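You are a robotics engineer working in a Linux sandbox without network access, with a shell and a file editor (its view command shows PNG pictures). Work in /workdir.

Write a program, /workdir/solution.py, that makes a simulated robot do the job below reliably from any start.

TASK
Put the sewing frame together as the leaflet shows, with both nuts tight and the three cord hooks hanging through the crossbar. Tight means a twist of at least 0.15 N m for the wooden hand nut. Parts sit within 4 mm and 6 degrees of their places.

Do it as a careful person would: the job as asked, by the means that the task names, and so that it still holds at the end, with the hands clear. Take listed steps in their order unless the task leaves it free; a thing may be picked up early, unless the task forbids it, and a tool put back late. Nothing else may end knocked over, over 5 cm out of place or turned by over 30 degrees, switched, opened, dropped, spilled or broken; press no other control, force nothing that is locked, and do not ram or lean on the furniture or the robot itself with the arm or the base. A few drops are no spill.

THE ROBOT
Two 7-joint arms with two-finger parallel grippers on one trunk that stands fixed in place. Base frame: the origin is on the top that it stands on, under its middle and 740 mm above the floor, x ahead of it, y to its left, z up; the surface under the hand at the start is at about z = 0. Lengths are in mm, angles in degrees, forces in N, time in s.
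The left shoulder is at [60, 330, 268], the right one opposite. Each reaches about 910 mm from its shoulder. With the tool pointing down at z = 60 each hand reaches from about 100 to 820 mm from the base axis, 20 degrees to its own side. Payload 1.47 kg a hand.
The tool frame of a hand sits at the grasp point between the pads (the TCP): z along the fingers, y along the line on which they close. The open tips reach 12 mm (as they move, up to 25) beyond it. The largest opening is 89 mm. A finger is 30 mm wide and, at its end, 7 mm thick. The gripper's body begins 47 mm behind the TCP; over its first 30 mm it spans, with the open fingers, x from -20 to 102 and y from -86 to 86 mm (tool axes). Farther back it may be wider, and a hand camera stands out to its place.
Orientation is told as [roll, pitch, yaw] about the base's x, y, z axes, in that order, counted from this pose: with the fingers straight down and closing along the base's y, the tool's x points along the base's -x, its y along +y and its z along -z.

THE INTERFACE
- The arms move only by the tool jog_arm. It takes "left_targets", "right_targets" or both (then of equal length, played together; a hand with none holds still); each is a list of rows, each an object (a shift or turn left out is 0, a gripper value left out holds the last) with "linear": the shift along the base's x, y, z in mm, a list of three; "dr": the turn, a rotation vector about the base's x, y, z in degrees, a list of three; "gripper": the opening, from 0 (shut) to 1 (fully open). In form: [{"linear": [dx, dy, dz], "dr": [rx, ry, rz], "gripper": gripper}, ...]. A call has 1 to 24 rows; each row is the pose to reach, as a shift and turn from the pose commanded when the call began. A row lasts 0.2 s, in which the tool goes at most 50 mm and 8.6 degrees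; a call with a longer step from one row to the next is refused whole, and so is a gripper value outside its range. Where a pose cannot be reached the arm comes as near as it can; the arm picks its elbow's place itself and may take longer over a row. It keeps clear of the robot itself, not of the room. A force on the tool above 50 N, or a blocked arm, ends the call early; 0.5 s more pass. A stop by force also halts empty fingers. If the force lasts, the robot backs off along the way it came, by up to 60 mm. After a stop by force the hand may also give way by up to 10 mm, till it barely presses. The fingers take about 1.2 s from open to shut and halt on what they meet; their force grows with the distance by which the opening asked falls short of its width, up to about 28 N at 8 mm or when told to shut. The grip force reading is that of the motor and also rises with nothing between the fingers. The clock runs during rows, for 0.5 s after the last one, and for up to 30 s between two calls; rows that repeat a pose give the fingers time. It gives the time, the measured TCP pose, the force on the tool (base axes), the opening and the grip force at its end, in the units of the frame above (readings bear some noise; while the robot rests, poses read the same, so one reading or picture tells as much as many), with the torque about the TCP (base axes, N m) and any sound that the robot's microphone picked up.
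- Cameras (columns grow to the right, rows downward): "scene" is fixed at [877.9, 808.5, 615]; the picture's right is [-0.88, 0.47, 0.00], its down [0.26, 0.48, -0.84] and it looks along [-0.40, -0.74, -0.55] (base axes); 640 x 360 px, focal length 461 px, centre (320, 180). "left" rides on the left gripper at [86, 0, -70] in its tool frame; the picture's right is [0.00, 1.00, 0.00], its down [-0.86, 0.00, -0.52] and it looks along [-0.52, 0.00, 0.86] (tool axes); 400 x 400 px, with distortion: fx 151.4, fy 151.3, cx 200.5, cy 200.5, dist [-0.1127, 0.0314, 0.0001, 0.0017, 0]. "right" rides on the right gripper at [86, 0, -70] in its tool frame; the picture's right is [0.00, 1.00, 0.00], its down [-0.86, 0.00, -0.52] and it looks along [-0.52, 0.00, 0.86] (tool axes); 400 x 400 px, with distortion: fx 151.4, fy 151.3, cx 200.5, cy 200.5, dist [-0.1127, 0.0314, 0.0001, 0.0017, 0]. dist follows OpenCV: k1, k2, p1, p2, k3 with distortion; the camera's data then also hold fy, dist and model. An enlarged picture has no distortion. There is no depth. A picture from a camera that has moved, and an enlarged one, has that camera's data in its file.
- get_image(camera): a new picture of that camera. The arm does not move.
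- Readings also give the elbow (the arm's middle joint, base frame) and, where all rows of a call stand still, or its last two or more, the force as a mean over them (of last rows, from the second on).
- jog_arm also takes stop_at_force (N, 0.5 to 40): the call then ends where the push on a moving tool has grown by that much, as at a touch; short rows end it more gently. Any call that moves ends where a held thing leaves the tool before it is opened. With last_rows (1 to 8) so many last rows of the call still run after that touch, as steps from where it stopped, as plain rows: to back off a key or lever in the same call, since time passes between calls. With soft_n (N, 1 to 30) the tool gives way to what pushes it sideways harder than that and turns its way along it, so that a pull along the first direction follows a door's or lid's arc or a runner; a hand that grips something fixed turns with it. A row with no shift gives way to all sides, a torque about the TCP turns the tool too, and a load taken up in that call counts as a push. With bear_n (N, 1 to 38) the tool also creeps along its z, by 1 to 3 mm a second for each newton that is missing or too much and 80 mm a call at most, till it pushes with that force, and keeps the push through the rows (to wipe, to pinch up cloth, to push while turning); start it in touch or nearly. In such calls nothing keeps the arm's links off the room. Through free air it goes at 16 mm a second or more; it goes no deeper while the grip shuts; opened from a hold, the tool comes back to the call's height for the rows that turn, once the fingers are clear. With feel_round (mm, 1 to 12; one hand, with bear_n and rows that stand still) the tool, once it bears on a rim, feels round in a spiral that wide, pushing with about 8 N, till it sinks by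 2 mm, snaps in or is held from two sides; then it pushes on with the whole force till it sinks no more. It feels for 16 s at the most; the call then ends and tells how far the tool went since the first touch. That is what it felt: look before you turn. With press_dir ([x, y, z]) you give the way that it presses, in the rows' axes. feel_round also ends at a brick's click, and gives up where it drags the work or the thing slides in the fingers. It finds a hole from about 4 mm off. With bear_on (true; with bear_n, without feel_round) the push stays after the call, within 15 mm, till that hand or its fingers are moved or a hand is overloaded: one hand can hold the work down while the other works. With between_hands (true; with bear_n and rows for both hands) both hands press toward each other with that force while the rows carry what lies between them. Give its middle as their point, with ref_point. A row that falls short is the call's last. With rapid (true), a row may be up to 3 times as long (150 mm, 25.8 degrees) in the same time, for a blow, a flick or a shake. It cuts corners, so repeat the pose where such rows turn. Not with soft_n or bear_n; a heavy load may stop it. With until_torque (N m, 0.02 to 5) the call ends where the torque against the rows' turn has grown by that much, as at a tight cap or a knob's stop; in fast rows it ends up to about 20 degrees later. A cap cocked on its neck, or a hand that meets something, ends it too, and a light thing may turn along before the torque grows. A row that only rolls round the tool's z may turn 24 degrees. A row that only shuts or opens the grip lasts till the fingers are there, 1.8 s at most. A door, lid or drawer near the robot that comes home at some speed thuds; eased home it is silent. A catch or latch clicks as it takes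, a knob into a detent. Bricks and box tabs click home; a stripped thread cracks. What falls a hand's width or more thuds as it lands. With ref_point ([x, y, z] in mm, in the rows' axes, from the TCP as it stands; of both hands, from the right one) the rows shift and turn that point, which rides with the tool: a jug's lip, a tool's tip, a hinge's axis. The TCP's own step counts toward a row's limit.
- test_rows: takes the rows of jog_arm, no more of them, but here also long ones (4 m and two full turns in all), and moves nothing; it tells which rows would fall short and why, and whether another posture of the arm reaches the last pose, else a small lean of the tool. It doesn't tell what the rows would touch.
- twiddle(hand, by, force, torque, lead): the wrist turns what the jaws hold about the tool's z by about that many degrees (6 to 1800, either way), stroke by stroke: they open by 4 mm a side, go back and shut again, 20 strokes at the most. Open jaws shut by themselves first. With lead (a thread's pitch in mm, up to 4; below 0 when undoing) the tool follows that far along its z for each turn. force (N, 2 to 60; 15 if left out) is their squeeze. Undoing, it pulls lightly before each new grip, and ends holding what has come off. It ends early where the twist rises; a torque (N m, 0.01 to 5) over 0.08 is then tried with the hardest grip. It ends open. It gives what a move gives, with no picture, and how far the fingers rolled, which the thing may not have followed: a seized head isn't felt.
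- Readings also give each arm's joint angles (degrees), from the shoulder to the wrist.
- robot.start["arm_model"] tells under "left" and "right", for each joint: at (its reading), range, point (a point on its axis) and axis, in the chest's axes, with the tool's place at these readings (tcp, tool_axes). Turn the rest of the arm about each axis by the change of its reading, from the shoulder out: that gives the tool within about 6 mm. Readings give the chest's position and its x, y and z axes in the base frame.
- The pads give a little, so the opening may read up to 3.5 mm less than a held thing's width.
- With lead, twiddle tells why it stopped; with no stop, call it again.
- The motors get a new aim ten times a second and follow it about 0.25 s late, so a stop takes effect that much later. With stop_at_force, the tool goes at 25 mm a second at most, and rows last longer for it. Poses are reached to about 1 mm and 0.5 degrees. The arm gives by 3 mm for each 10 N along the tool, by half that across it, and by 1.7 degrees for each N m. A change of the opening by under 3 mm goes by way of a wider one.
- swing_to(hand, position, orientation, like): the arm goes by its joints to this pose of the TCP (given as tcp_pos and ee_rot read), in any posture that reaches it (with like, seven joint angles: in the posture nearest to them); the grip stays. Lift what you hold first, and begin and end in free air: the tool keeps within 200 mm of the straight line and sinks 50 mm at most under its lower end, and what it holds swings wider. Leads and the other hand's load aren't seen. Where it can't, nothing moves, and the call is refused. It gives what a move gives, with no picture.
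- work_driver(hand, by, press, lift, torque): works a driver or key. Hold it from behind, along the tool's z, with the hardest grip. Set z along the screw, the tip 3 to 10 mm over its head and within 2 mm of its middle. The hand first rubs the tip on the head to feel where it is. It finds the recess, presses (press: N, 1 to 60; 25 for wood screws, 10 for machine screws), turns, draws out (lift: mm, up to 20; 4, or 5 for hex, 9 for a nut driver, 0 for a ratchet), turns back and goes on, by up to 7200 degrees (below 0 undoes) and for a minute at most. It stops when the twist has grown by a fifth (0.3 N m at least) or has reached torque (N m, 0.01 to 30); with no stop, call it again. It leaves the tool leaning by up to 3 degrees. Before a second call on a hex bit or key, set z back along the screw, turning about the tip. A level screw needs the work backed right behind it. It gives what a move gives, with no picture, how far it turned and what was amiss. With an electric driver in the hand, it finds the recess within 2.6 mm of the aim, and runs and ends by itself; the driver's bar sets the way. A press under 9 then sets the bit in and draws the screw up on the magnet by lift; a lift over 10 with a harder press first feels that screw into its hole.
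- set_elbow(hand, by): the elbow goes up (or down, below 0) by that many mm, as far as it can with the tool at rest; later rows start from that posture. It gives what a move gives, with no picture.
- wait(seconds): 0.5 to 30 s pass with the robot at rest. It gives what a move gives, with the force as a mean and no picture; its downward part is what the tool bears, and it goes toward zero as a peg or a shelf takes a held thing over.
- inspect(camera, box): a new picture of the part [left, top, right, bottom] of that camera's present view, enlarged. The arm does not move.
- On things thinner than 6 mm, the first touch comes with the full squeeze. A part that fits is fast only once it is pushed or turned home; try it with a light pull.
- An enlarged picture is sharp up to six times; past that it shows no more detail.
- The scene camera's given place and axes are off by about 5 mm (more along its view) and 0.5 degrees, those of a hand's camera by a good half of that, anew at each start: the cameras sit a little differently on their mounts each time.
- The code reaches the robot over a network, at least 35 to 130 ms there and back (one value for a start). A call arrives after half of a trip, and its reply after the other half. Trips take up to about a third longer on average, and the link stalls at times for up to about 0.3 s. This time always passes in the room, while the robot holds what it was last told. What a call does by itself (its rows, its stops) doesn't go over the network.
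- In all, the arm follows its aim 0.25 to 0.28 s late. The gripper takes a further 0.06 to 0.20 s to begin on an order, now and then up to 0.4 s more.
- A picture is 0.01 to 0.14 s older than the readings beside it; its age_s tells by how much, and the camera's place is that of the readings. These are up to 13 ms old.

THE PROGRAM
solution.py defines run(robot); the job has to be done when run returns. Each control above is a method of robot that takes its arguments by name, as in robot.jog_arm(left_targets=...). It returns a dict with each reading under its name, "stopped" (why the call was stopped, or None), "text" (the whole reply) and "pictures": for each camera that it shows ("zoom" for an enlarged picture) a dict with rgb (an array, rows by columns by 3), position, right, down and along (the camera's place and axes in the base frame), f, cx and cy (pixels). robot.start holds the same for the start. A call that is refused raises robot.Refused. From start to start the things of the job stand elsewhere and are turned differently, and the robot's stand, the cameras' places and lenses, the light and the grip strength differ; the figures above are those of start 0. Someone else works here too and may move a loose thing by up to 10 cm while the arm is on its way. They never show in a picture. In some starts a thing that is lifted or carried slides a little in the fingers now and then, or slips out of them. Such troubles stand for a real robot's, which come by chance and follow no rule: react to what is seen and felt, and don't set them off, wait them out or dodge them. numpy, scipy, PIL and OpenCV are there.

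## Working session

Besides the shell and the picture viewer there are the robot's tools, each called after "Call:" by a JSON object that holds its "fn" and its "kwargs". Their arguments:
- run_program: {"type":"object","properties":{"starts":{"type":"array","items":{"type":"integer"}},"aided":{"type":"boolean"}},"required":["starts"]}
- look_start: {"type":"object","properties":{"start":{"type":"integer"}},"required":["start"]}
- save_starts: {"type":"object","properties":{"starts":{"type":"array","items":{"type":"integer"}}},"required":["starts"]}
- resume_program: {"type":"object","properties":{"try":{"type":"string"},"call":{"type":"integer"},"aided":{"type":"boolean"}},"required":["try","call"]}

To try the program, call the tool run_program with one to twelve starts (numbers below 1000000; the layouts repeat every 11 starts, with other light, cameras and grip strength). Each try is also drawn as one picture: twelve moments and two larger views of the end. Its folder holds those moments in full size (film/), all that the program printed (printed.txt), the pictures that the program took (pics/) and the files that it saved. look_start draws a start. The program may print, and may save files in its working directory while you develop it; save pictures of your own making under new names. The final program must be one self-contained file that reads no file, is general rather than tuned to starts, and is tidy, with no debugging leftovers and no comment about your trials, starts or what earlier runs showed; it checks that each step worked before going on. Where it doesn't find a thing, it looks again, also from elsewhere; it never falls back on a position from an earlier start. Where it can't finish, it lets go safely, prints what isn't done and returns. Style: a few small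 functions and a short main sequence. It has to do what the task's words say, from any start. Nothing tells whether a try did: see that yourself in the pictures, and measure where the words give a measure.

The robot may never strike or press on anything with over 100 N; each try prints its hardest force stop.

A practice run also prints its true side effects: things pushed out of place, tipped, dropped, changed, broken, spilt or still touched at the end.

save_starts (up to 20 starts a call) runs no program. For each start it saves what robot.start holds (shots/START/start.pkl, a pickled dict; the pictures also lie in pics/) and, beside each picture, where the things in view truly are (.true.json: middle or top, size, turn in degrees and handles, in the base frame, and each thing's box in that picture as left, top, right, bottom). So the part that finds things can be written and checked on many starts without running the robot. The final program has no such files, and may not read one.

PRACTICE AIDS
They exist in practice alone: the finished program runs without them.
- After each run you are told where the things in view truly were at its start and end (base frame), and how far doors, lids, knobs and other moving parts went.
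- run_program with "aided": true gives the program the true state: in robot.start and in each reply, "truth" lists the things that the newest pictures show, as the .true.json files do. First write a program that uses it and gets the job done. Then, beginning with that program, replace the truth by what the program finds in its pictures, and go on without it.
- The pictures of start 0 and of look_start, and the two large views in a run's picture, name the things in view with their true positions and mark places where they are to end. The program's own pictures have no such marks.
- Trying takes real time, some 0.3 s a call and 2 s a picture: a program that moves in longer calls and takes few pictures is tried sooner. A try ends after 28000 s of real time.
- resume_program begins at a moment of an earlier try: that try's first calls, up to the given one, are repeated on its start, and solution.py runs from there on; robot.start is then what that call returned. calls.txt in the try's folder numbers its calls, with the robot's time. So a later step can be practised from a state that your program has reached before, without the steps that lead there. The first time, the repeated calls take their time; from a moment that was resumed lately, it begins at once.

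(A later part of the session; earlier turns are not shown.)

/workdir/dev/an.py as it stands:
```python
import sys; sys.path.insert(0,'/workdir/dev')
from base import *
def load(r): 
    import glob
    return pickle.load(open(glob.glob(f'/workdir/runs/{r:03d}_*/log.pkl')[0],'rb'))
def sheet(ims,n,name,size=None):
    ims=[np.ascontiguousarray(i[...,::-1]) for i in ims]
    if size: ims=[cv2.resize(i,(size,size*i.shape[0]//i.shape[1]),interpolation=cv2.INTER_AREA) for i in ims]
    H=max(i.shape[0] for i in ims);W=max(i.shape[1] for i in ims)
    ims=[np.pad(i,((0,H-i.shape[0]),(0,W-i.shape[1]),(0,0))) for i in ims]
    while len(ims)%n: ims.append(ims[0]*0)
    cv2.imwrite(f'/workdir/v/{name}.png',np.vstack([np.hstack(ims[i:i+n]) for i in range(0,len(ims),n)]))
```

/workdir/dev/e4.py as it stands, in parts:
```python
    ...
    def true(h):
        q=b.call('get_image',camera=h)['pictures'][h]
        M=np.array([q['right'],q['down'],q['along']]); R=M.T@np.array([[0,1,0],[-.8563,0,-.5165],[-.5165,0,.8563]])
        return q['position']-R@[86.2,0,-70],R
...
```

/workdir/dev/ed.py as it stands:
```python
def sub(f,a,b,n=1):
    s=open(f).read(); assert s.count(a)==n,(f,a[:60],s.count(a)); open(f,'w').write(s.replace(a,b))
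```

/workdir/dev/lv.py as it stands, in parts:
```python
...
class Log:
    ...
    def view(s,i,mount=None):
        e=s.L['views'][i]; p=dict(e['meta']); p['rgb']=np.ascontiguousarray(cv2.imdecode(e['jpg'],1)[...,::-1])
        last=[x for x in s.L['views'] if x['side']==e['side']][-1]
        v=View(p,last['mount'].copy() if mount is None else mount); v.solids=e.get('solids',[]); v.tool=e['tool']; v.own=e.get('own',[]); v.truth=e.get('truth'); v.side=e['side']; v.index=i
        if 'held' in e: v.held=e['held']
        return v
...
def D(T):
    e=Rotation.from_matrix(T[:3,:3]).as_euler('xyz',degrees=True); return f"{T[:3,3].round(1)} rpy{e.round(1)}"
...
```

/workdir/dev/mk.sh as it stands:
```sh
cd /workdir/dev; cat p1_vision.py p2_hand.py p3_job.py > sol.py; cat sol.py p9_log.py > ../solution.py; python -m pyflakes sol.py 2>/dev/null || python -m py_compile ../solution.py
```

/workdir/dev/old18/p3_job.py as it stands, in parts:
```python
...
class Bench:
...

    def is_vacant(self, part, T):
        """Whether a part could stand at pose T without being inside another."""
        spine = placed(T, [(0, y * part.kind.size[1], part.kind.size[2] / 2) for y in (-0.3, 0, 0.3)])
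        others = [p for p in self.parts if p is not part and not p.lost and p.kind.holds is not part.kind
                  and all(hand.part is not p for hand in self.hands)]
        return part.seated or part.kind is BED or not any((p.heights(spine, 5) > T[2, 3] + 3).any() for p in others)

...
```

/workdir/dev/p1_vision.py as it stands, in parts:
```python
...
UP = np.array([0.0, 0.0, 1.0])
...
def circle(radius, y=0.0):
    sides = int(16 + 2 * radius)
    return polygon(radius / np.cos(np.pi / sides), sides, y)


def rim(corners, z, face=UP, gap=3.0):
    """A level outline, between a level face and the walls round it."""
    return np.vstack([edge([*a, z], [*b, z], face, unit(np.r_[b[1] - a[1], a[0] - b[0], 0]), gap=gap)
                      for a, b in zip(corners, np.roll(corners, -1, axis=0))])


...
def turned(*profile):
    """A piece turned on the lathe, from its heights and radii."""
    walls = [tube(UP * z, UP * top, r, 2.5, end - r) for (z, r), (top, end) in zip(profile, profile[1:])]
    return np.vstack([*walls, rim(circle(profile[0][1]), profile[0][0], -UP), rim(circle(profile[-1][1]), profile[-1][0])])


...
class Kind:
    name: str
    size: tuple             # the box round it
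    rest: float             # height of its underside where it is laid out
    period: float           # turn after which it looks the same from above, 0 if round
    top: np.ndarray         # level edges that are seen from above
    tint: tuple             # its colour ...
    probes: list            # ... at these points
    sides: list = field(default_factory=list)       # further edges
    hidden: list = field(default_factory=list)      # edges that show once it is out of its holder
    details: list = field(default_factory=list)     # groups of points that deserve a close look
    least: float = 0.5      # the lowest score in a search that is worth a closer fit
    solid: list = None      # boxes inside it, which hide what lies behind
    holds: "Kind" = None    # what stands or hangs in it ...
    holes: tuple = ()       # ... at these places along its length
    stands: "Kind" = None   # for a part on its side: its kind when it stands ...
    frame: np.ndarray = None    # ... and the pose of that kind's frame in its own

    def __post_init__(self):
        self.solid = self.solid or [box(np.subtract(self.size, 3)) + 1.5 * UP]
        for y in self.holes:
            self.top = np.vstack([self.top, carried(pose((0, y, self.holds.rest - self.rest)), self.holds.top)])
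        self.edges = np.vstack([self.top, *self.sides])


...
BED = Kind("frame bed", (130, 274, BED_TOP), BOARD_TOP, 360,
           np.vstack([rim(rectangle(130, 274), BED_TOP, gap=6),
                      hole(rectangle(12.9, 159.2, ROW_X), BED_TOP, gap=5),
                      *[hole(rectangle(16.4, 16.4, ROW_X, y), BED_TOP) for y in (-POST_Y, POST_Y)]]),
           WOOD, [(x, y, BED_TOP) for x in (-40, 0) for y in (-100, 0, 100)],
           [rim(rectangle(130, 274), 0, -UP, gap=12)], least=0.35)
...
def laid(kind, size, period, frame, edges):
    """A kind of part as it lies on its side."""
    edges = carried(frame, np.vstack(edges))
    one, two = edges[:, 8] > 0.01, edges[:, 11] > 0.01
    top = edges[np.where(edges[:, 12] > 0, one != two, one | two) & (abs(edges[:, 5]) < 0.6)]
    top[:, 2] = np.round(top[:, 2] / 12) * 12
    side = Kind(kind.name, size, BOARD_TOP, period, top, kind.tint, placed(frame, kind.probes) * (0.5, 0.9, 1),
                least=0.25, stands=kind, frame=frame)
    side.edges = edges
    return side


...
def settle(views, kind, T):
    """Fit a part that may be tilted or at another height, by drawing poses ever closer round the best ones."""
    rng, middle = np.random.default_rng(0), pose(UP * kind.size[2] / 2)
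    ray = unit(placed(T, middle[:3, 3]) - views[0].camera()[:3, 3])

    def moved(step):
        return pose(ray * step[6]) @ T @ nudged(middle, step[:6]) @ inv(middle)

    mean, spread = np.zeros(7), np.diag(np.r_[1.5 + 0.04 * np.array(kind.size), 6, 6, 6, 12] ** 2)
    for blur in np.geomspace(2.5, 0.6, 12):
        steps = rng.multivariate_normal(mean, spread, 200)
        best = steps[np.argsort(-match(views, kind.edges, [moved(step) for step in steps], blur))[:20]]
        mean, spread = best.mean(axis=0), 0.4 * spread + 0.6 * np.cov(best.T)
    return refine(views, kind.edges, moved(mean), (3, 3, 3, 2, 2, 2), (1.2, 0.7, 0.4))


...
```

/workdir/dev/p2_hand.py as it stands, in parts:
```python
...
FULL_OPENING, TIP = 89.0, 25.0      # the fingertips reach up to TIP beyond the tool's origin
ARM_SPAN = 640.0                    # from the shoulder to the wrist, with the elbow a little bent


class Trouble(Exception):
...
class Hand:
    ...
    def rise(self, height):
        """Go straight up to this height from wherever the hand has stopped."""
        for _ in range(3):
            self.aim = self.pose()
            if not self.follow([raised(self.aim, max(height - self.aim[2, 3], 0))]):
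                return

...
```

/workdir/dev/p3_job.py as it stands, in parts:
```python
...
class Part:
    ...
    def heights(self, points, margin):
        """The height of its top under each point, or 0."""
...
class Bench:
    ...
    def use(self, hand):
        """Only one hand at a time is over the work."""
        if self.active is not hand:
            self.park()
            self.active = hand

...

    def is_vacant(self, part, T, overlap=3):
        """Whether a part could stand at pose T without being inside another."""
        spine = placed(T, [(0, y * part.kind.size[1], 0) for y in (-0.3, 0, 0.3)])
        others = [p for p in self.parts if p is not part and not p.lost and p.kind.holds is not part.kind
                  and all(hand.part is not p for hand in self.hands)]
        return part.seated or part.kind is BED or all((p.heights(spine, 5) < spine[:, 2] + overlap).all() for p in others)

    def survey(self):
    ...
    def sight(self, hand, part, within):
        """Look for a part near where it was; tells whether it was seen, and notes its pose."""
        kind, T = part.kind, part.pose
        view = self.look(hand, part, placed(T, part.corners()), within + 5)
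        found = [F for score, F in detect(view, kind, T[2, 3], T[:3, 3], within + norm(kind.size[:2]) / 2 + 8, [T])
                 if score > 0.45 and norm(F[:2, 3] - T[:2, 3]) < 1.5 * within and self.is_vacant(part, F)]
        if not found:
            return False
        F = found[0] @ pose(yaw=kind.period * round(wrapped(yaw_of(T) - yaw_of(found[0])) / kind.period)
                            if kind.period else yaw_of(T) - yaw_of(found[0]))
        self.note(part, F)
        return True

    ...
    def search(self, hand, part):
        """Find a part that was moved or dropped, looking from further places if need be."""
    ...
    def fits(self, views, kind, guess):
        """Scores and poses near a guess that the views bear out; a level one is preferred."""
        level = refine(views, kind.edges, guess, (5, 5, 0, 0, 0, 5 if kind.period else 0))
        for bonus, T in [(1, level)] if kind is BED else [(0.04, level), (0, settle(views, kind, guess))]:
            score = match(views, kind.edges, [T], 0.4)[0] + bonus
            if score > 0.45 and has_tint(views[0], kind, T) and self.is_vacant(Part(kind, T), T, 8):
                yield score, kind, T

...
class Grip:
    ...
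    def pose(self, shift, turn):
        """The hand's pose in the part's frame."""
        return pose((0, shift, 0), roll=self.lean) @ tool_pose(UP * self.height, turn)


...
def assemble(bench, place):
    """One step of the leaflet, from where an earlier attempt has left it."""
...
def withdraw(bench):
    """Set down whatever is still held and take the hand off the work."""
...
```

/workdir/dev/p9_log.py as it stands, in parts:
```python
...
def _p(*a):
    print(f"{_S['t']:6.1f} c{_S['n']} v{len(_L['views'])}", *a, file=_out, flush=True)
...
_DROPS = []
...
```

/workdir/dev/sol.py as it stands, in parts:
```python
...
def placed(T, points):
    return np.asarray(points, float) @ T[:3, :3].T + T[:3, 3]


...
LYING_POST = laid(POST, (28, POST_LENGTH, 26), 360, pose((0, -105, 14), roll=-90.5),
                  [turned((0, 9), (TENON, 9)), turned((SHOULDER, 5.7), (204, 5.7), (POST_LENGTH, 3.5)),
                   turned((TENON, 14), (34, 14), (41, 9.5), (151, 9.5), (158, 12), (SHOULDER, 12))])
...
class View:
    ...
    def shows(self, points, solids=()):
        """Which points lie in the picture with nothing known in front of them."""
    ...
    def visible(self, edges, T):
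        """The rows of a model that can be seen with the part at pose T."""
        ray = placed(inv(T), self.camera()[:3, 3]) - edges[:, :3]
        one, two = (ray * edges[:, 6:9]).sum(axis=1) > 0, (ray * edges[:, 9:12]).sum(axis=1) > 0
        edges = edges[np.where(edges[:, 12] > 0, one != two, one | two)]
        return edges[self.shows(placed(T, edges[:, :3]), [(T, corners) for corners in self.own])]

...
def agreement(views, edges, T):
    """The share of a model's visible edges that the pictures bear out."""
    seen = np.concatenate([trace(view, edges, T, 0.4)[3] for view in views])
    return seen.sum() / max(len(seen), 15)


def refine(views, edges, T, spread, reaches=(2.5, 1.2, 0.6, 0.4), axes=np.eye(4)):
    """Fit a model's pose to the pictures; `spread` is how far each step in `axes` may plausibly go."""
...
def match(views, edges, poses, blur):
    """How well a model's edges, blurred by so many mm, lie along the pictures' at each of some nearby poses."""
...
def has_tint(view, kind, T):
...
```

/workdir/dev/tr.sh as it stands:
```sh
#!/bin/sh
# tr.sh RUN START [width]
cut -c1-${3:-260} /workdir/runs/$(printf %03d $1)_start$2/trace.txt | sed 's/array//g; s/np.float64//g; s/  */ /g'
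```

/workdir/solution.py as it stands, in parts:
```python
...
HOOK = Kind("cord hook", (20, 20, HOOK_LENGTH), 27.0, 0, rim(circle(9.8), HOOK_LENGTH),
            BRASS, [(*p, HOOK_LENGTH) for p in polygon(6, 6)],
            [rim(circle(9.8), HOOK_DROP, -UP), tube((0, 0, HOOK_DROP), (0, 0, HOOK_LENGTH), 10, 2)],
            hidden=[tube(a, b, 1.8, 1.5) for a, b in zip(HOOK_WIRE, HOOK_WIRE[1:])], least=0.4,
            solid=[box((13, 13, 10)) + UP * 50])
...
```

```bash
cd /workdir/dev; sed -n 283,385p p3_job.py
```

```text
        return pose((0, shift, 0), roll=self.lean) @ tool_pose(UP * self.height, turn)


GRIPS = {STRIP: Grip(36, 12, (90, 270), (0, -25, 25, -48, 48)),
         POST: Grip(190, 12, (195, 165, 225, 135, 15), sunk=TENON),
         COLLAR: Grip(26.5, 36, (180, 150, 210, 120, 240, 90, 270)),
         BAR: Grip(25, 26, (90, 270), (0, -25, 25)),
         NUT: Grip(28, 34, (0, 60, 120, 180, 240, 300)),
         HOOK: Grip(76, 20, (101, 259), sunk=HOOK_DROP),
         LYING_STRIP: Grip(27, 22, (90, 270), (-60, 60)),
         LYING_POST: Grip(27, 19, (90, 270), (-10, -35, 10)),
         **{kind: Grip(28, 4.5, (90, 270), (1.7,), lean=9) for kind in LYING_HOOKS}}
MEETING = (450, 0, 380)     # where one hand passes a part to the other


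def choose_hand(bench, part, goal):
    """The hand nearer to a part, unless only the other can also reach its place."""
    def strain(hand):
        placer = bench.other(hand) if part.kind.stands else hand
        here, there = hand.reach(placed(part.pose, UP * (part.kind.size[2] + 70))), placer.reach((*goal[:2, 3], 300))
        return 20 * max(here - ARM_SPAN, there - ARM_SPAN, 0) + here + placer.reach(goal[:3, 3]) / 2
    return min(bench.hands, key=strain)


def ranked_grips(bench, hand, part):
    """Poses of the hand against a part and openings to come down with, those with the most room first."""
    grip = GRIPS[part.kind]

    def cost(choice):
        on_part, opening = choice
        T = part.pose @ on_part
        crowding = sum(bench.lift_needed(hand, T, margin, opening, part) > 0 for margin in (1, 3, 6, 10, 16))
        twist = abs(wrapped(yaw_of(T) - 180 - 5 * hand.sign))
        return 100 * crowding + twist + 10 * max(twist - 125, 0) + 3 * abs(on_part[1, 3]) - 15 * opening
    return sorted([(grip.pose(shift, turn), grip.width + spare)
                   for shift, turn, spare in product(grip.shifts, grip.turns, (18, 10))], key=cost)


def close_on(hand, part, T, width):
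    """Feel the way to pose T and shut the fingers on a part of this width; tells whether it is held."""
    opening = hand["width"]
    if hand.press(T[:3, 3] - hand.pose()[:3, 3], 6, 4):
        return False
    hand.steer((0, 0, 0), T[:3, 3], 0.6)
    hand.set_fingers(0)
    if abs(hand["width"] - width) > 3.5:
        hand.set_fingers(opening)
        return False
    hand.part, hand.hold_width = part, hand["width"]
    hand.grasp = inv(hand.pose()) @ part.pose
    hand.grasp[1, 3] = (inv(T) @ part.pose)[1, 3]
    return True


def pick(bench, hand, part):
    """Grip a part from above, with another grip if the first one fails."""
    failures = 0
    for _ in range(5):
        bench.locate(hand, part, 180 if part.lost else yaw_of(part.pose @ ranked_grips(bench, hand, part)[0][0]))
        on_part, opening = ranked_grips(bench, hand, part)[failures % 4]
        before, T = part.pose, part.pose @ on_part
        clear = max(placed(before, part.corners())[:, 2].max() + TIP - T[2, 3], bench.lift_needed(hand, T, 3, opening, part))
        bench.travel(hand, raised(T, clear + 4), opening)
        if bench.sight(hand, part, 10) and norm(step_to(before, part.pose)) < 4:
            if close_on(hand, part, part.pose @ on_part, GRIPS[part.kind].width):
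                part.home = part.pose
                return draw_out(hand)
            failures += 1
            hand.shift(UP * 50)
    part.lost = True
    raise Trouble(f"the {part.kind.name} could not be gripped")


def draw_out(hand):
    """Lift the held part out of its stand or rack, easing it free where it catches."""
    start, sunk = hand.aim, GRIPS[hand.part.kind].sunk
    for aside in [(0, 0), (0, 0), (1, 0), (-1, 0), (0, 2), (0, -2)]:
        if not sunk or not hand.press(start[:3, 3] + (*aside, sunk + 7) - hand.aim[:3, 3], 8, 3):
            return
        hand.press(np.r_[start[:2, 3] - hand.aim[:2, 3], -3], 8)
    hand.press(start[:3, 3] - hand.aim[:3, 3], 8)
    hand.let_go()
    raise Trouble("the part is caught in its holder")


def plan_meeting(giver, taker):
    """The giver's yaw, the standing frame of its lying part in that part's own, and the taker's grip on it."""
    kind, plans = giver.part.kind, []
    grip = GRIPS[kind.stands]
    for yaw, spin, shift, turn in product((90, 180, 270), range(0, 360, kind.period), grip.shifts[:3], grip.turns):
        frame, on_part = pose(yaw=spin) @ kind.frame, grip.pose(shift, turn)
        off = step_to(taker.slanted(MEETING, 180), giver.slanted(MEETING, yaw) @ giver.grasp @ frame @ on_part)
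        plans.append((norm(off[3:]) - abs(off[0]) / 10, (yaw, frame, on_part)))
    return min(plans, key=lambda plan: plan[0])[1]


def hand_over(bench, giver):
    """Stand up a part that was picked up on its side: the other hand takes it, in the air, by its top."""
    part, taker = giver.part, bench.other(giver)
    yaw, frame, on_part = plan_meeting(giver, taker)
    width, back = GRIPS[part.kind.stands].width, pose(-UP * 70)
    bench.travel(giver, tool_pose(MEETING, yaw))
    giver.go(giver.slanted(MEETING, yaw))
```

```bash
cd /workdir/dev; N=40 python rep.py 21 1 9 11; sh tr.sh 21 7 200 | sed -n '/==== upright/,$p' | head -50
```

```text
--- 1 497.0 fen fenF upr upr uprF
    115.6 c55 v30 . jog l [] [498.1, 109.5, 120.4] F [0.1, -0.8, -0.7] INJECTED: left the tool
    117.2 c56 v30 TROUBLE the fence strip slipped out of the fingers
    118.3 c57 v30 SEARCH fence strip [498.4 109.4 84.5] rpy[-0. -0.2 0.2]
    137.7 c65 v34 PIN True fence strip L [557.9 162.3 12. ] rpy[0. 0. 0.8] -> L [557.7 161.7 12. ] rpy[0. 0. 0.7] TRUE-est [-0.7 0.3 0.1] yaw 1.0 tilt 90
    157.0 c72 v36 CLOSE True left fence strip w 21.9 F [-0.3, -0.1, 0.0] [-0.3 0.2 -0.2 0. 0.1 -0.2]
    167.8 c78 v38 MEET left -180 refined by [ 0.4 -0.2 0.2 -1.3 -0. -0.1] TRUE-est [-0.8 0.2 -0.6] yaw -90.0 tilt 45
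    177.4 c84 v38 CLOSE True right fence strip w 12.1 F [0.3, 0.2, 0.0] [ 0.4 0.3 -0.2 -0.3 -0.4 -0.3]
    239.1 c121 v44 . jog r [] [385.0, -6.9, 277.5] F [0.1, -0.5, -0.9] INJECTED: left the tool
    240.7 c122 v44 TROUBLE the upright slipped out of the fingers
    241.9 c123 v44 SEARCH upright [386.7 -9.6 86.9] rpy[-0.4 -0.3 -0.1]
    274.1 c133 v48 PIN True upright L [389.1 59.9 48. ] rpy[0. 0. 0.4] -> L [387.1 58.9 44.6] rpy[-2.7 4.1 0.7] TRUE-est [-0. 0.5 -0.6] yaw -257.0 tilt 93
    292.7 c135 v49 MISS l upright 15 [387.1 58.9 44.6] 0.9
    292.7 c135 v49 SEARCH upright [387.1 58.9 44.6] rpy[-2.7 4.1 0.7]
    323.0 c143 v53 PIN True upright L [389. 59.6 48. ] rpy[ 0. 0. -0.2] -> L [389.6 59. 45. ] rpy[-2.9 -7.2 1.2] TRUE-est [ 0. 0.4 -1. ] yaw -257.0 tilt 93
    350.3 c148 v55 CLOSE False left upright w 37.2 F [0.2, -0.4, 0.4] [ 1. -0. 3.4 0.2 0.4 -0.1]
    362.6 c154 v57 CLOSE False left upright w 37.2 F [-0.4, -0.6, 0.6] [0.6 0.4 3.5 0.1 0.6 0. ]
    381.6 c162 v59 CLOSE True left upright w 18.1 F [-2.2, -1.7, 4.4] [-1.6 -0.2 1.3 -0.1 -0.3 0.2]
    395.3 c169 v61 MEET left -90 refined by [-0.3 -0.6 -0.3 -0. 0.1 0.1] TRUE-est [-0.5 0.7 -0.1] yaw -159.0 tilt 48
    402.9 c173 v61 CLOSE True right upright w 12.0 F [1.5, -2.3, 0.6] [ 0.1 -0.8 -0.1 0.5 -0.1 0. ]
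    423.5 c184 v65 grasp upright 0.45 moved [ 0.1 0.3 -0. 0.3 -0. -15.9] w 12.0 yaw -164.1 TRUE-est [-0.7 -0.2 -0.4] yaw -165.0 tilt 0
--- 9 471.5 fen fen upr upr upr
    105.9 c48 v29 MISS l fence strip 15 [536.9 272.6 12. ] 0.2
    105.9 c48 v29 SEARCH fence strip [536.9 272.6 12. ] rpy[0. 0. 0.2]
    125.8 c56 v33 PIN True fence strip [499.6 266.3 12. ] rpy[0. 0. 8.2] -> [499.5 266.4 12. ] rpy[0. 0. 8.4] TRUE-est [-0.5 -0.4 0. ] yaw 8.0 tilt 0
    157.7 c69 v35 . jog l [] [467.1, 200.7, 122.2] F [-0.2, -0.4, 1.0] INJECTED: left the tool
    159.3 c70 v35 TROUBLE the fence strip slipped out of the fingers
    160.5 c71 v35 SEARCH fence strip [467.9 201. 85.8] rpy[ 0.2 -0.1 6.2]
    179.5 c79 v39 PIN True fence strip L [513.7 253. 12. ] rpy[0. 0. 7.9] -> L [512.4 252.8 12. ] rpy[0. 0. 7.5] TRUE-est [-0.4 -0.8 0.1] yaw 7.0 tilt 90
    204.5 c89 v41 CLOSE True left fence strip w 21.7 F [0.5, 0.0, 0.0] [ 0.3 0.5 0.3 -0.1 0.3 0.1]
    215.3 c95 v43 MEET left -180 refined by [ 0.6 0.1 -0.1 -0.1 -0.1 0.1] TRUE-est [-0.3 -0.5 -0.3] yaw 90.0 tilt 135
    222.3 c98 v43 CLOSE True right fence strip w 11.9 F [0.1, -0.4, -0.4] [ 0.1 0.2 0.5 -0. -0.2 -0.2]
    240.6 c105 v44 FELT 7.9
    242.8 c108 v46 grasp fence strip 0.7 moved [ 0.2 -0.3 0. -0. -0. -0.2] w 11.9 yaw -179.8 TRUE-est [-0.6 -0.1 5.5] yaw 0.0 tilt 177
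    278.2 c129 v49 . jog r [] [384.4, 19.4, 276.6] F [-0.2, -0.2, -0.2] INJECTED: left the tool
    279.8 c130 v49 TROUBLE the upright slipped out of the fingers
    281.0 c131 v49 SEARCH upright [383.8 20.1 85.6] rpy[-0.2 0.1 0.3]
    313.6 c141 v53 PIN True upright L [381. 82. 48.] rpy[0. 0. 0.3] -> L [382.4 82.2 48. ] rpy[0. 0. 0.4] TRUE-est [-0.4 -0.2 -0.1] yaw -197.0 tilt 91
    335.4 c145 v55 MISS l upright 10 [382.7 81.6 48. ] 0.8
    344.1 c149 v57 MISS l upright 10 [382.7 81.6 48. ] 0.8
    361.1 c157 v59 CLOSE True left upright w 18.9 F [0.4, 0.3, -0.1] [ 0. 0.4 -0.9 0. -0.1 0.3]
    374.7 c164 v61 MEET left 90 refined by [-0.9 -0.4 1.1 0.4 0.4 0.3] TRUE-est [-0.2 -0.7 -0.5] yaw -181.0 tilt 46
    381.5 c167 v61 CLOSE True right upright w 11.6 F [0.2, -0.4, 0.7] [ 0.4 -0.5 0.3 0.2 -0.3 0.1]
    400.6 c174 v62 FELT 2.4
--- 11 370.5 fen fenFF upr upr upr
    116.7 c54 v30 . jog l [] [408.7, 167.5, 121.0] F [-0.6, -0.6, -0.2] INJECTED: left the tool
    118.3 c55 v30 TROUBLE the fence strip slipped out of the fingers
    119.5 c56 v30 SEARCH fence strip [408.7 168.3 85.2] rpy[ 0.2 -0.1 0.2]
    139.8 c64 v34 PIN True fence strip [438.1 212.8 48. ] rpy[ 0. 0. -1.] -> [438.5 212.9 48. ] rpy[ 0. 0. -1.] TRUE-est [ 0.5 -0.9 0. ] yaw -1.0 tilt 0
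    201.8 c98 v42 . jog l [] [386.4, 44.0, 274.8] F [0.1, -0.5, 0.9] INJECTED: left the tool
    203.4 c99 v42 TROUBLE the upright slipped out of the fingers
    204.6 c100 v42 SEARCH upright [386.3 44.4 84.7] rpy[-0.1 -0. -0.2]
    229.5 c108 v46 PIN True upright L [384.8 103.5 48. ] rpy[ 0. 0. -0.3] -> L [384.4 104. 48. ] rpy[0. 0. 0.6] TRUE-est [ 0.6 -1. -0.1] yaw -213.0 tilt 91
    267.6 c116 v48 CLOSE True right upright w 18.8 F [0.8, 0.1, -0.5] [-0. 0.2 -0.2 0.2 -0. -0.2]
    277.5 c122 v50 MEET right 90 refined by [-0.2 0.3 0. -0.4 0.1 -0.2] TRUE-est [ 0.8 -0.5 0.6] yaw 1.0 tilt 46
    285.3 c126 v50 CLOSE True left upright w 11.5 F [0.3, -0.1, -0.1] [-0.3 0.4 0.4 -0.1 -0.3 0.1]
 192.1 c92 v40 ==== upright 112.0
 195.6 c94 v41 sight r upright 15 [ 388.8 -277.9 16. ] -0.0
 197.4 c96 v42 sight r upright 10 [ 389.2 -278.1 16. ] -0.0
 209.7 c101 v42 . jog r [] [385.4, -155.3, 274.8] F [-0.8, 0.4, 0.3] INJECTED: left the tool 
 211.3 c102 v42 TROUBLE the upright slipped out of the fingers
 212.5 c103 v42 ==== upright 112.0
 212.5 c103 v42 SEARCH upright [ 386.5 -155.6 85.2] rpy[-0.1 0. -0.1]
 237.2 c111 v46 PIN False upright L [259. -93.7 12. ] rpy[ 0. 0. -2.7] ->
 259.7 c117 v49 PIN False upright L [250.3 -66. 0. ] rpy[0. 0. 0.1] ->
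 283.8 c123 v52 PIN False upright L [249.7 -21.7 0. ] rpy[0. 0. 0.9] ->
 323.2 c131 v56 PIN False upright L [ 606. -194.7 12. ] rpy[0. 0. 1.] ->
 351.4 c138 v59 PIN False upright L [ 291.4 -307. 0. ] rpy[ 0. 0. -178.9] ->
 387.8 c146 v63 PIN False upright L [258.3 -91.9 12. ] rpy[ 0. 0. -2.2] ->
 411.3 c152 v66 PIN False upright L [310.1 -86.4 48. ] rpy[0. 0. 0.4] ->
 435.2 c158 v69 PIN False upright L [236.5 -42. 12. ] rpy[ 0. 0. 167.2] ->
 496.7 c168 v74 PIN True upright L [262. 143.4 12. ] rpy[ 0. 0. -1.7] -> L [256.7 144.6 5.6] rpy[ 5.5 7.3 -4. ] TRUE-est [ 132.8 -424.2 79.4] yaw -2.0 tilt 39
 525.9 c173 v75 MISS l upright 15 [256.7 144.6 5.6] -4.7
 525.9 c173 v75 SEARCH upright [256.7 144.6 5.6] rpy[ 5.5 7.3 -4. ]
 554.0 c181 v79 PIN True upright L [248.6 147.8 12. ] rpy[0. 0. 0.2] -> L [248.8 144.7 13.9] rpy[ 3.8 2.4 -3.1] TRUE-est [ 141.7 -424.8 71.1] yaw -2.0 tilt 39
 569.2 c183 v80 MISS l upright 15 [248.8 144.7 13.9] -3.2
 569.2 c183 v80 SEARCH upright [248.8 144.7 13.9] rpy[ 3.8 2.4 -3.1]
 598.9 c191 v84 PIN True upright L [248.4 131.5 12. ] rpy[ 0. 0. -179.9] -> L [248.8 133.2 14.2] rpy[ 3.6 -3.8 -177.6] TRUE-est [ 141.4 -415.1 70.8] yaw -2.0 tilt 39
 616.1 c193 v85 MISS l upright 15 [248.8 133.2 14.2] -177.3
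 616.1 c193 v85 SEARCH upright [248.8 133.2 14.2] rpy[ 3.6 -3.8 -177.6]
 645.8 c201 v89 PIN True upright L [159.7 144.9 0. ] rpy[0. 0. 0.2] -> L [251.8 143.6 -0.6] rpy[ 0.6 3.4 -0.2] TRUE-est [ 138.4 -424.4 85.5] yaw -2.0 tilt 39
 645.8 c201 v89 TROUBLE the upright cannot be made out
 661.0 c202 v89 ==== upright 112.0
 663.0 c204 v90 MISS l upright 15 [251.8 143.6 -0.6] -0.2
 663.0 c204 v90 SEARCH upright [251.8 143.6 -0.6] rpy[ 0.6 3.4 -0.2]
 692.1 c212 v94 PIN True upright L [252.3 143.6 0. ] rpy[0. 0. 0.4] -> L [253. 143.3 0. ] rpy[0. 0. 0.2] TRUE-est [ 138. -424.3 84.9] yaw -2.0 tilt 39
 710.1 c214 v95 MISS l upright 15 [253. 143.3 0. ] 0.2
 710.1 c214 v95 SEARCH upright [253. 143.3 0. ] rpy[0. 0. 0.2]
 739.5 c222 v99 PIN True upright L [247.3 131.9 12. ] rpy[ 0. 0. 179.8] -> L [250.8 133.8 14.7] rpy[ 3.4 8.1 -177.1] TRUE-est [ 142.1 -415.5 70.4] yaw -2.0 tilt 39
 756.9 c224 v100 MISS l upright 15 [250.8 133.8 14.7] -177.6
 756.9 c224 v100 SEARCH upright [250.8 133.8 14.7] rpy[ 3.4 8.1 -177.1]
 786.0 c232 v104 PIN True upright L [238.6 132.7 12. ] rpy[ 0. 0. -179.] -> L [240.6 135.5 14.6] rpy[ 2.2 2.9 -176.8] TRUE-est [ 151.1 -417. 70.4] yaw -2.0 tilt 39
 786.0 c232 v104 TROUBLE the upright cannot be made out
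 802.2 c233 v104 ==== upright 112.0
 804.4 c235 v105 MISS l upright 15 [240.6 135.5 14.6] -176.9
 804.4 c235 v105 SEARCH upright [240.6 135.5 14.6] rpy[ 2.2 2.9 -176.8]
 833.1 c243 v109 PIN True upright L [238.3 132.8 12. ] rpy[ 0. 0. -179.1] -> L [238.7 145.5 0.4] rpy[ 1.2 15.9 1. ] TRUE-est [ 148.7 -426.3 85. ] yaw -2.0 tilt 39
 846.9 c245 v110 MISS l upright 15 [238.7 145.5 0.4] 0.7
 846.9 c245 v110 SEARCH upright [238.7 145.5 0.4] rpy[ 1.2 15.9 1. ]
 876.0 c253 v114 PIN True upright L [237.8 133.7 12. ] rpy[ 0. 0. -178.6] -> L [238.4 144.5 1.9] rpy[ 0.2 22. 1.3] TRUE-est [ 147.7 -425.6 83.9] yaw -2.0 tilt 39
 893.0 c255 v115 MISS l upright 15 [238.4 144.5 1.9] 1.3
 893.0 c255 v115 SEARCH upright [238.4 144.5 1.9] rpy[ 0.2 22. 1.3]
 922.4 c263 v119 PIN True upright L [237.7 146.9 12. ] rpy[0. 0. 1.5] -> L [237.6 145.4 12. ] rpy[0. 0. 1.4] TRUE-est [ 153.4 -426.4 72.9] yaw -2.0 tilt 39
 922.4 c263 v119 TROUBLE the upright cannot be made out
 938.3 c264 v119 ==== upright 112.0
 940.5 c266 v120 MISS l upright 15 [237.6 145.4 12. ] 1.4
```

```bash
cd /workdir/dev; cat > t21.py <<'E'
from lv import *
for s in (1,9,11,7):
    L=Log(21,s)
    for t,k,T,vs in L.fits:
        if k=='L1' and t in('sight','MISS'):
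            v=L.view(vs[0]); kind=LYING_POST
            F=refine([v],kind.edges,T,(5,5,0,0,0,5),(1.5,.7,.4))
            print(s,t,vs,D(T),'tint',has_tint(v,kind,T),'agr %.2f'%agreement([v],kind.edges,F),'match %.2f'%match([v],kind.edges,[F],.4)[0],'unseen %.2f'%(1-v.shows(placed(F,kind.top[:,:3])).mean()), 'n',len(v.visible(kind.edges,F)))
        if k=='L1' and t=='pin':
            vv=[L.view(i) for i in vs]; kind=LYING_POST
            print(s,t,vs,D(T),'agr',[round(agreement([v],kind.edges,T),2) for v in vv],'match %.2f'%match(vv,kind.edges,[T],.4)[0])
E
OMP_NUM_THREADS=1 python t21.py | head -60; python lv.py 21 9 54 55 56 57 59
```

```text
1 pin [45, 46, 47] [387.1  58.9  44.6] rpy[-2.7  4.1  0.7] agr [np.float64(0.87), np.float64(0.69), np.float64(0.84)] match 0.53
1 MISS [48] [387.1  58.9  44.6] rpy[-2.7  4.1  0.7] tint True agr 0.90 match 0.53 unseen 0.00 n 305
1 pin [50, 51, 52] [389.6  59.   45. ] rpy[-2.9 -7.2  1.2] agr [np.float64(0.86), np.float64(0.78), np.float64(0.86)] match 0.55
1 sight [53] [389.4  58.9  45. ] rpy[-2.9 -7.2  1.3] tint True agr 0.86 match 0.49 unseen 0.00 n 303
1 sight [54] [389.9  58.5  45. ] rpy[-2.9 -7.2  1.3] tint True agr 0.84 match 0.48 unseen 0.00 n 302
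1 sight [55] [389.8  58.5  45. ] rpy[-2.9 -7.2  1.3] tint True agr 0.89 match 0.50 unseen 0.00 n 303
1 sight [56] [389.7  58.5  45. ] rpy[-2.9 -7.2  1.4] tint True agr 0.88 match 0.51 unseen 0.00 n 303
1 sight [57] [388.3  59.3  45. ] rpy[0. 0. 1.] tint True agr 0.78 match 0.51 unseen 0.00 n 305
1 sight [58] [388.3  59.8  45. ] rpy[0.  0.  1.1] tint True agr 0.72 match 0.51 unseen 0.00 n 294
9 pin [50, 51, 52] [382.4  82.2  48. ] rpy[0.  0.  0.4] agr [np.float64(0.78), np.float64(0.6), np.float64(0.74)] match 0.42
9 sight [53] [382.7  81.6  48. ] rpy[0.  0.  0.8] tint True agr 0.76 match 0.43 unseen 0.00 n 303
9 MISS [54] [382.7  81.6  48. ] rpy[0.  0.  0.8] tint True agr 0.76 match 0.40 unseen 0.00 n 302
9 sight [55] [382.7  81.6  48. ] rpy[0.  0.  0.8] tint True agr 0.73 match 0.45 unseen 0.00 n 303
9 MISS [56] [382.7  81.6  48. ] rpy[0.  0.  0.8] tint True agr 0.74 match 0.40 unseen 0.00 n 303
9 sight [57] [382.7  81.8  48. ] rpy[0.  0.  0.8] tint True agr 0.71 match 0.45 unseen 0.00 n 303
9 sight [58] [382.4  81.7  48. ] rpy[0.  0.  0.7] tint True agr 0.75 match 0.42 unseen 0.00 n 302
11 pin [43, 44, 45] [384.4 104.   48. ] rpy[0.  0.  0.6] agr [np.float64(0.85), np.float64(0.64), np.float64(0.75)] match 0.45
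11 sight [46] [384.4 102.9  48. ] rpy[0.  0.  0.7] tint True agr 0.86 match 0.57 unseen 0.00 n 303
11 sight [47] [384.4 103.4  48. ] rpy[0.  0.  0.7] tint True agr 0.80 match 0.49 unseen 0.00 n 300
7 pin [43, 44, 45] [259.  -93.7  12. ] rpy[ 0.   0.  -2.7] agr [np.float64(0.47), np.float64(0.35), np.float64(0.45)] match 0.25
7 pin [46, 47, 48] [250.3 -66.    0. ] rpy[0.  0.  0.1] agr [np.float64(0.43), np.float64(0.71), np.float64(0.47)] match 0.35
7 pin [49, 50, 51] [249.7 -21.7   0. ] rpy[0.  0.  0.9] agr [np.float64(0.35), np.float64(0.34), np.float64(0.44)] match 0.24
7 pin [53, 54, 55] [ 606.  -194.7   12. ] rpy[0. 0. 1.] agr [np.float64(0.47), np.float64(0.37), np.float64(0.39)] match -0.01
7 pin [56, 57, 58] [ 291.4 -307.     0. ] rpy[   0.     0.  -178.9] agr [np.float64(0.27), np.float64(0.23), np.float64(0.22)] match 0.09
7 pin [60, 61, 62] [258.3 -91.9  12. ] rpy[ 0.   0.  -2.2] agr [np.float64(0.33), np.float64(0.25), np.float64(0.36)] match 0.20
7 pin [63, 64, 65] [310.1 -86.4  48. ] rpy[0.  0.  0.4] agr [np.float64(0.33), np.float64(0.3), np.float64(0.35)] match 0.12
7 pin [66, 67, 68] [236.5 -42.   12. ] rpy[  0.    0.  167.2] agr [np.float64(0.28), np.float64(0.33), np.float64(0.26)] match 0.10
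7 pin [71, 72, 73] [256.7 144.6   5.6] rpy[ 5.5  7.3 -4. ] agr [np.float64(0.59), np.float64(0.81), np.float64(0.66)] match 0.47
7 MISS [74] [256.7 144.6   5.6] rpy[ 5.5  7.3 -4. ] tint True agr 0.40 match -0.01 unseen 0.00 n 305
7 pin [76, 77, 78] [248.8 144.7  13.9] rpy[ 3.8  2.4 -3.1] agr [np.float64(0.61), np.float64(0.49), np.float64(0.57)] match 0.48
7 MISS [79] [248.8 144.7  13.9] rpy[ 3.8  2.4 -3.1] tint True agr 0.37 match 0.16 unseen 0.00 n 303
7 pin [81, 82, 83] [248.8 133.2  14.2] rpy[   3.6   -3.8 -177.6] agr [np.float64(0.56), np.float64(0.51), np.float64(0.66)] match 0.47
7 MISS [84] [248.8 133.2  14.2] rpy[   3.6   -3.8 -177.6] tint True agr 0.51 match 0.29 unseen 0.00 n 304
7 pin [86, 87, 88] [251.8 143.6  -0.6] rpy[ 0.6  3.4 -0.2] agr [np.float64(0.72), np.float64(0.85), np.float64(0.55)] match 0.48
7 MISS [89] [251.8 143.6  -0.6] rpy[ 0.6  3.4 -0.2] tint True agr 0.33 match 0.08 unseen 0.00 n 305
7 pin [91, 92, 93] [253.  143.3   0. ] rpy[0.  0.  0.2] agr [np.float64(0.73), np.float64(0.8), np.float64(0.56)] match 0.45
7 MISS [94] [253.  143.3   0. ] rpy[0.  0.  0.2] tint True agr 0.30 match 0.02 unseen 0.00 n 303
7 pin [96, 97, 98] [250.8 133.8  14.7] rpy[   3.4    8.1 -177.1] agr [np.float64(0.57), np.float64(0.49), np.float64(0.71)] match 0.49
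7 MISS [99] [250.8 133.8  14.7] rpy[   3.4    8.1 -177.1] tint True agr 0.36 match 0.10 unseen 0.00 n 302
7 pin [101, 102, 103] [240.6 135.5  14.6] rpy[   2.2    2.9 -176.8] agr [np.float64(0.55), np.float64(0.49), np.float64(0.65)] match 0.50
7 MISS [104] [240.6 135.5  14.6] rpy[   2.2    2.9 -176.8] tint True agr 0.40 match 0.25 unseen 0.00 n 304
7 pin [106, 107, 108] [238.7 145.5   0.4] rpy[ 1.2 15.9  1. ] agr [np.float64(0.6), np.float64(0.92), np.float64(0.59)] match 0.47
7 MISS [109] [238.7 145.5   0.4] rpy[ 1.2 15.9  1. ] tint True agr 0.34 match 0.09 unseen 0.01 n 299
7 pin [111, 112, 113] [238.4 144.5   1.9] rpy[ 0.2 22.   1.3] agr [np.float64(0.64), np.float64(0.88), np.float64(0.61)] match 0.50
7 MISS [114] [238.4 144.5   1.9] rpy[ 0.2 22.   1.3] tint True agr 0.38 match -0.00 unseen 0.01 n 297
7 pin [116, 117, 118] [237.6 145.4  12. ] rpy[0.  0.  1.4] agr [np.float64(0.72), np.float64(0.47), np.float64(0.65)] match 0.53
7 MISS [119] [237.6 145.4  12. ] rpy[0.  0.  1.4] tint True agr 0.45 match 0.17 unseen 0.00 n 303
7 pin [121, 122, 123] [243.5 137.1  16.7] rpy[   0.3   11.3 -178.9] agr [np.float64(0.58), np.float64(0.44), np.float64(0.79)] match 0.50
7 MISS [124] [243.5 137.1  16.7] rpy[   0.3   11.3 -178.9] tint True agr 0.30 match 0.15 unseen 0.00 n 302
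7 pin [126, 127, 128] [232.4 147.7   1.3] rpy[ 2.6 -1.4  1.4] agr [np.float64(0.7), np.float64(0.91), np.float64(0.52)] match 0.49
7 MISS [129] [232.4 147.7   1.3] rpy[ 2.6 -1.4  1.4] tint True agr 0.27 match -0.02 unseen 0.00 n 303
7 pin [131, 132, 133] [240.7 135.1  12. ] rpy[   0.     0.  -174.7] agr [np.float64(0.52), np.float64(0.56), np.float64(0.53)] match 0.33
7 pin [135, 136, 137] [231.8 147.1   2.7] rpy[ 0.5 -1.   3.1] agr [np.float64(0.68), np.float64(0.87), np.float64(0.57)] match 0.50
7 MISS [138] [231.8 147.1   2.7] rpy[ 0.5 -1.   3.1] tint True agr 0.23 match -0.04 unseen 0.00 n 303
7 pin [140, 141, 142] [235.2 147.9   0. ] rpy[ 0.   0.  -3.3] agr [np.float64(0.4), np.float64(0.36), np.float64(0.28)] match 0.31
7 pin [143, 144, 145] [226.3 196.5   0. ] rpy[0.  0.  3.4] agr [np.float64(0.5), np.float64(0.79), np.float64(0.49)] match 0.41
7 pin [147, 148, 149] [229.2 147.5   0. ] rpy[0.  0.  3.7] agr [np.float64(0.71), np.float64(0.96), np.float64(0.56)] match 0.48
7 MISS [150] [229.2 147.5   0. ] rpy[0.  0.  3.7] tint True agr 0.32 match 0.04 unseen 0.00 n 303
7 pin [152, 153, 154] [237.9 134.8  12. ] rpy[   0.     0.  -175.9] agr [np.float64(0.54), np.float64(0.39), np.float64(0.49)] match 0.34
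7 pin [155, 156, 157] [239.8 109.1  12. ] rpy[   0.     0.  -175.4] agr [np.float64(0.48), np.float64(0.36), np.float64(0.44)] match 0.32Exception ignored on flushing sys.stdout:
BrokenPipeError: [Errno 32] Broken pipe
```

View /workdir/v/a.png

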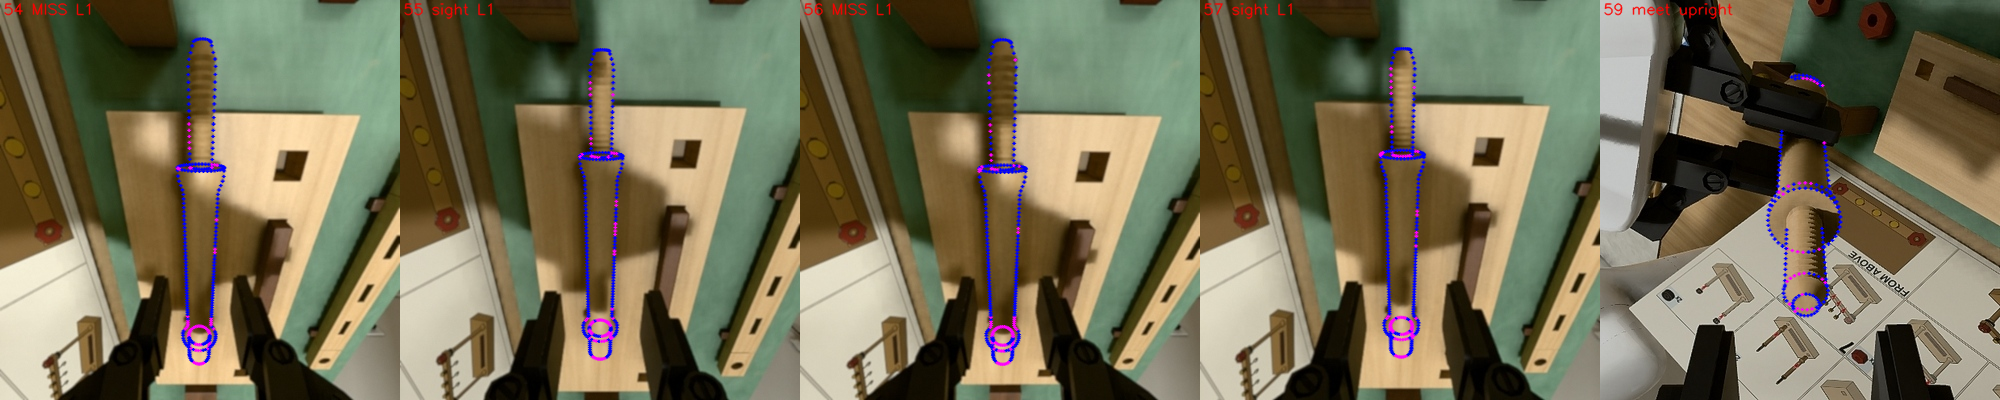

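```bash
cd /workdir/dev; python - <<'E'
from ed import sub
sub('p1_vision.py','''    rng, middle = np.random.default_rng(0), pose(UP * kind.size[2] / 2)
''','''    rng, middle, rolls = np.random.default_rng(0), pose(UP * kind.size[2] / 2), kind.stands is None
''')
sub('p1_vision.py','np.array(kind.size), 6, 6, 6, 12]','np.array(kind.size), 6, 6 * rolls, 6, 12]')
sub('p1_vision.py','(3, 3, 3, 2, 2, 2), (1.2, 0.7, 0.4))','(3, 3, 3, 2, 2 * rolls, 2), (1.2, 0.7, 0.4), T)')
sub('p1_vision.py','''    return np.vstack([*walls, rim(circle(profile[0][1]), profile[0][0], -UP), rim(circle(profile[-1][1]), profile[-1][0])])
''','''    (foot, lower), (head, upper) = profile[0], profile[-1]
    return np.vstack([*walls, rim(circle(lower), foot, -UP), rim(circle(upper), head)])
''')
sub('p1_vision.py','''    least: float = 0.5      # the lowest score in a search that is worth a closer fit
''','''    least: float = 0.5      # the lowest score in a search that is worth a closer fit ...
    sure: float = 0.45      # ... and the lowest score of that fit that counts as a find
''')
sub('p1_vision.py','least=0.25, stands=kind','least=0.25, sure=0.36, stands=kind')
sub('p3_job.py','if score > 0.45 and norm(F','if score > kind.sure and norm(F')
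sub('p3_job.py','if score > 0.45 and has_tint(views[0], kind, T) and self.is_vacant(Part(kind, T), T, 8):','if score > kind.sure + 0.04 * bool(kind.stands) and has_tint(views[0], kind, T) and self.is_vacant(Part(kind, T), T):')
sub('p3_job.py','''    def is_vacant(self, part, T, overlap=3):
        """Whether a part could stand at pose T without being inside another."""
''','''    def is_vacant(self, part, T):
        """Whether a part could stand at pose T, on the open bench and without being inside another."""
''')
sub('p3_job.py','''        return part.seated or part.kind is BED or all((p.heights(spine, 5) < spine[:, 2] + overlap).all() for p in others)
''','''        free = part.seated or part.kind is BED or all((p.heights(spine, 5) < spine[:, 2] + 8).all() for p in others)
        return free and T[0, 3] > NEAREST
''')
sub('p2_hand.py','''ARM_SPAN = 640.0                    # from the shoulder to the wrist, with the elbow a little bent
''','''ARM_SPAN = 640.0                    # from the shoulder to the wrist, with the elbow a little bent
NEAREST = 280.0                     # the hands work no nearer to the trunk than this
''')
E
python - <<'E'
import glob,json,numpy as np
xs=[]
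for f in glob.glob('/workdir/shots/*/pics/*scene.true.json'):
    d=json.load(open(f)); d=d if isinstance(d,list) else d.get('things',d)
    for t in d:
        if 'centre' in t: xs.append((t['centre'][0],t['name']))
xs.sort(); 
from collections import defaultdict
m=defaultdict(list)
for x,n in xs: m[n].append(x)
for n in m: print(n,min(m[n]),max(m[n]))
E
grep -h -E "PIN True|sight" /workdir/runs/01[5-8]_start*/trace.txt | python -c "
import sys,re
xs=[float(re.search(r'\[ *([\d.-]+)',l).group(1)) for l in sys.stdin]; print(sorted(xs)[:10], sorted(xs)[-10:])"
```

```text
leaflet 159.0 185.0
cord hook 353.0 353.0
upright 388.0 388.0
frame bed 398.0 398.0
green work board 448.0 448.0
wooden hand nut 453.0 453.0
collar 513.0 513.0
crossbar 538.0 538.0
fence strip 538.0 538.0
[327.4, 327.5, 347.8, 347.8, 348.0, 348.0, 348.8, 348.8, 348.9, 349.0] [544.5, 570.5, 570.7, 571.1, 595.0, 620.8, 620.9, 621.8, 622.9, 623.0]
```

```bash
cd /workdir/dev; python - <<'E'
from ed import sub
sub('p3_job.py','return free and T[0, 3] > NEAREST','return free and (T[0, 3] > NEAREST or not part.kind.stands)')
sub('p2_hand.py','# the hands work no nearer to the trunk than this','# a fallen part is not picked up nearer to the trunk than this')
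E
cat > p8_h.py <<'E'

_co_ = carry_out
def carry_out(bench, place):
    if place.kind is not HOOK: return _co_(bench, place)
    _DROPS[:] = [['cord hook', 0, 'carry']]
    for attempt in range(3):
        hand = bench.active
        try:
            if attempt: hand.rise(hand.aim[2, 3] + 30)
            return assemble(bench, place)
        except Trouble as trouble:
            print(f"Trying again: {trouble}.")
    _p('LABFAIL')
    withdraw(bench); bench.use(bench.hands[0])
    for p in list(bench.parts):
        if p.home is not None and not p.seated and HOOK in (p.kind, p.kind.stands): bench.parts.remove(p)
E
sh mk.sh; cat p8_h.py >> ../solution.py
```

```text
(no output)
```

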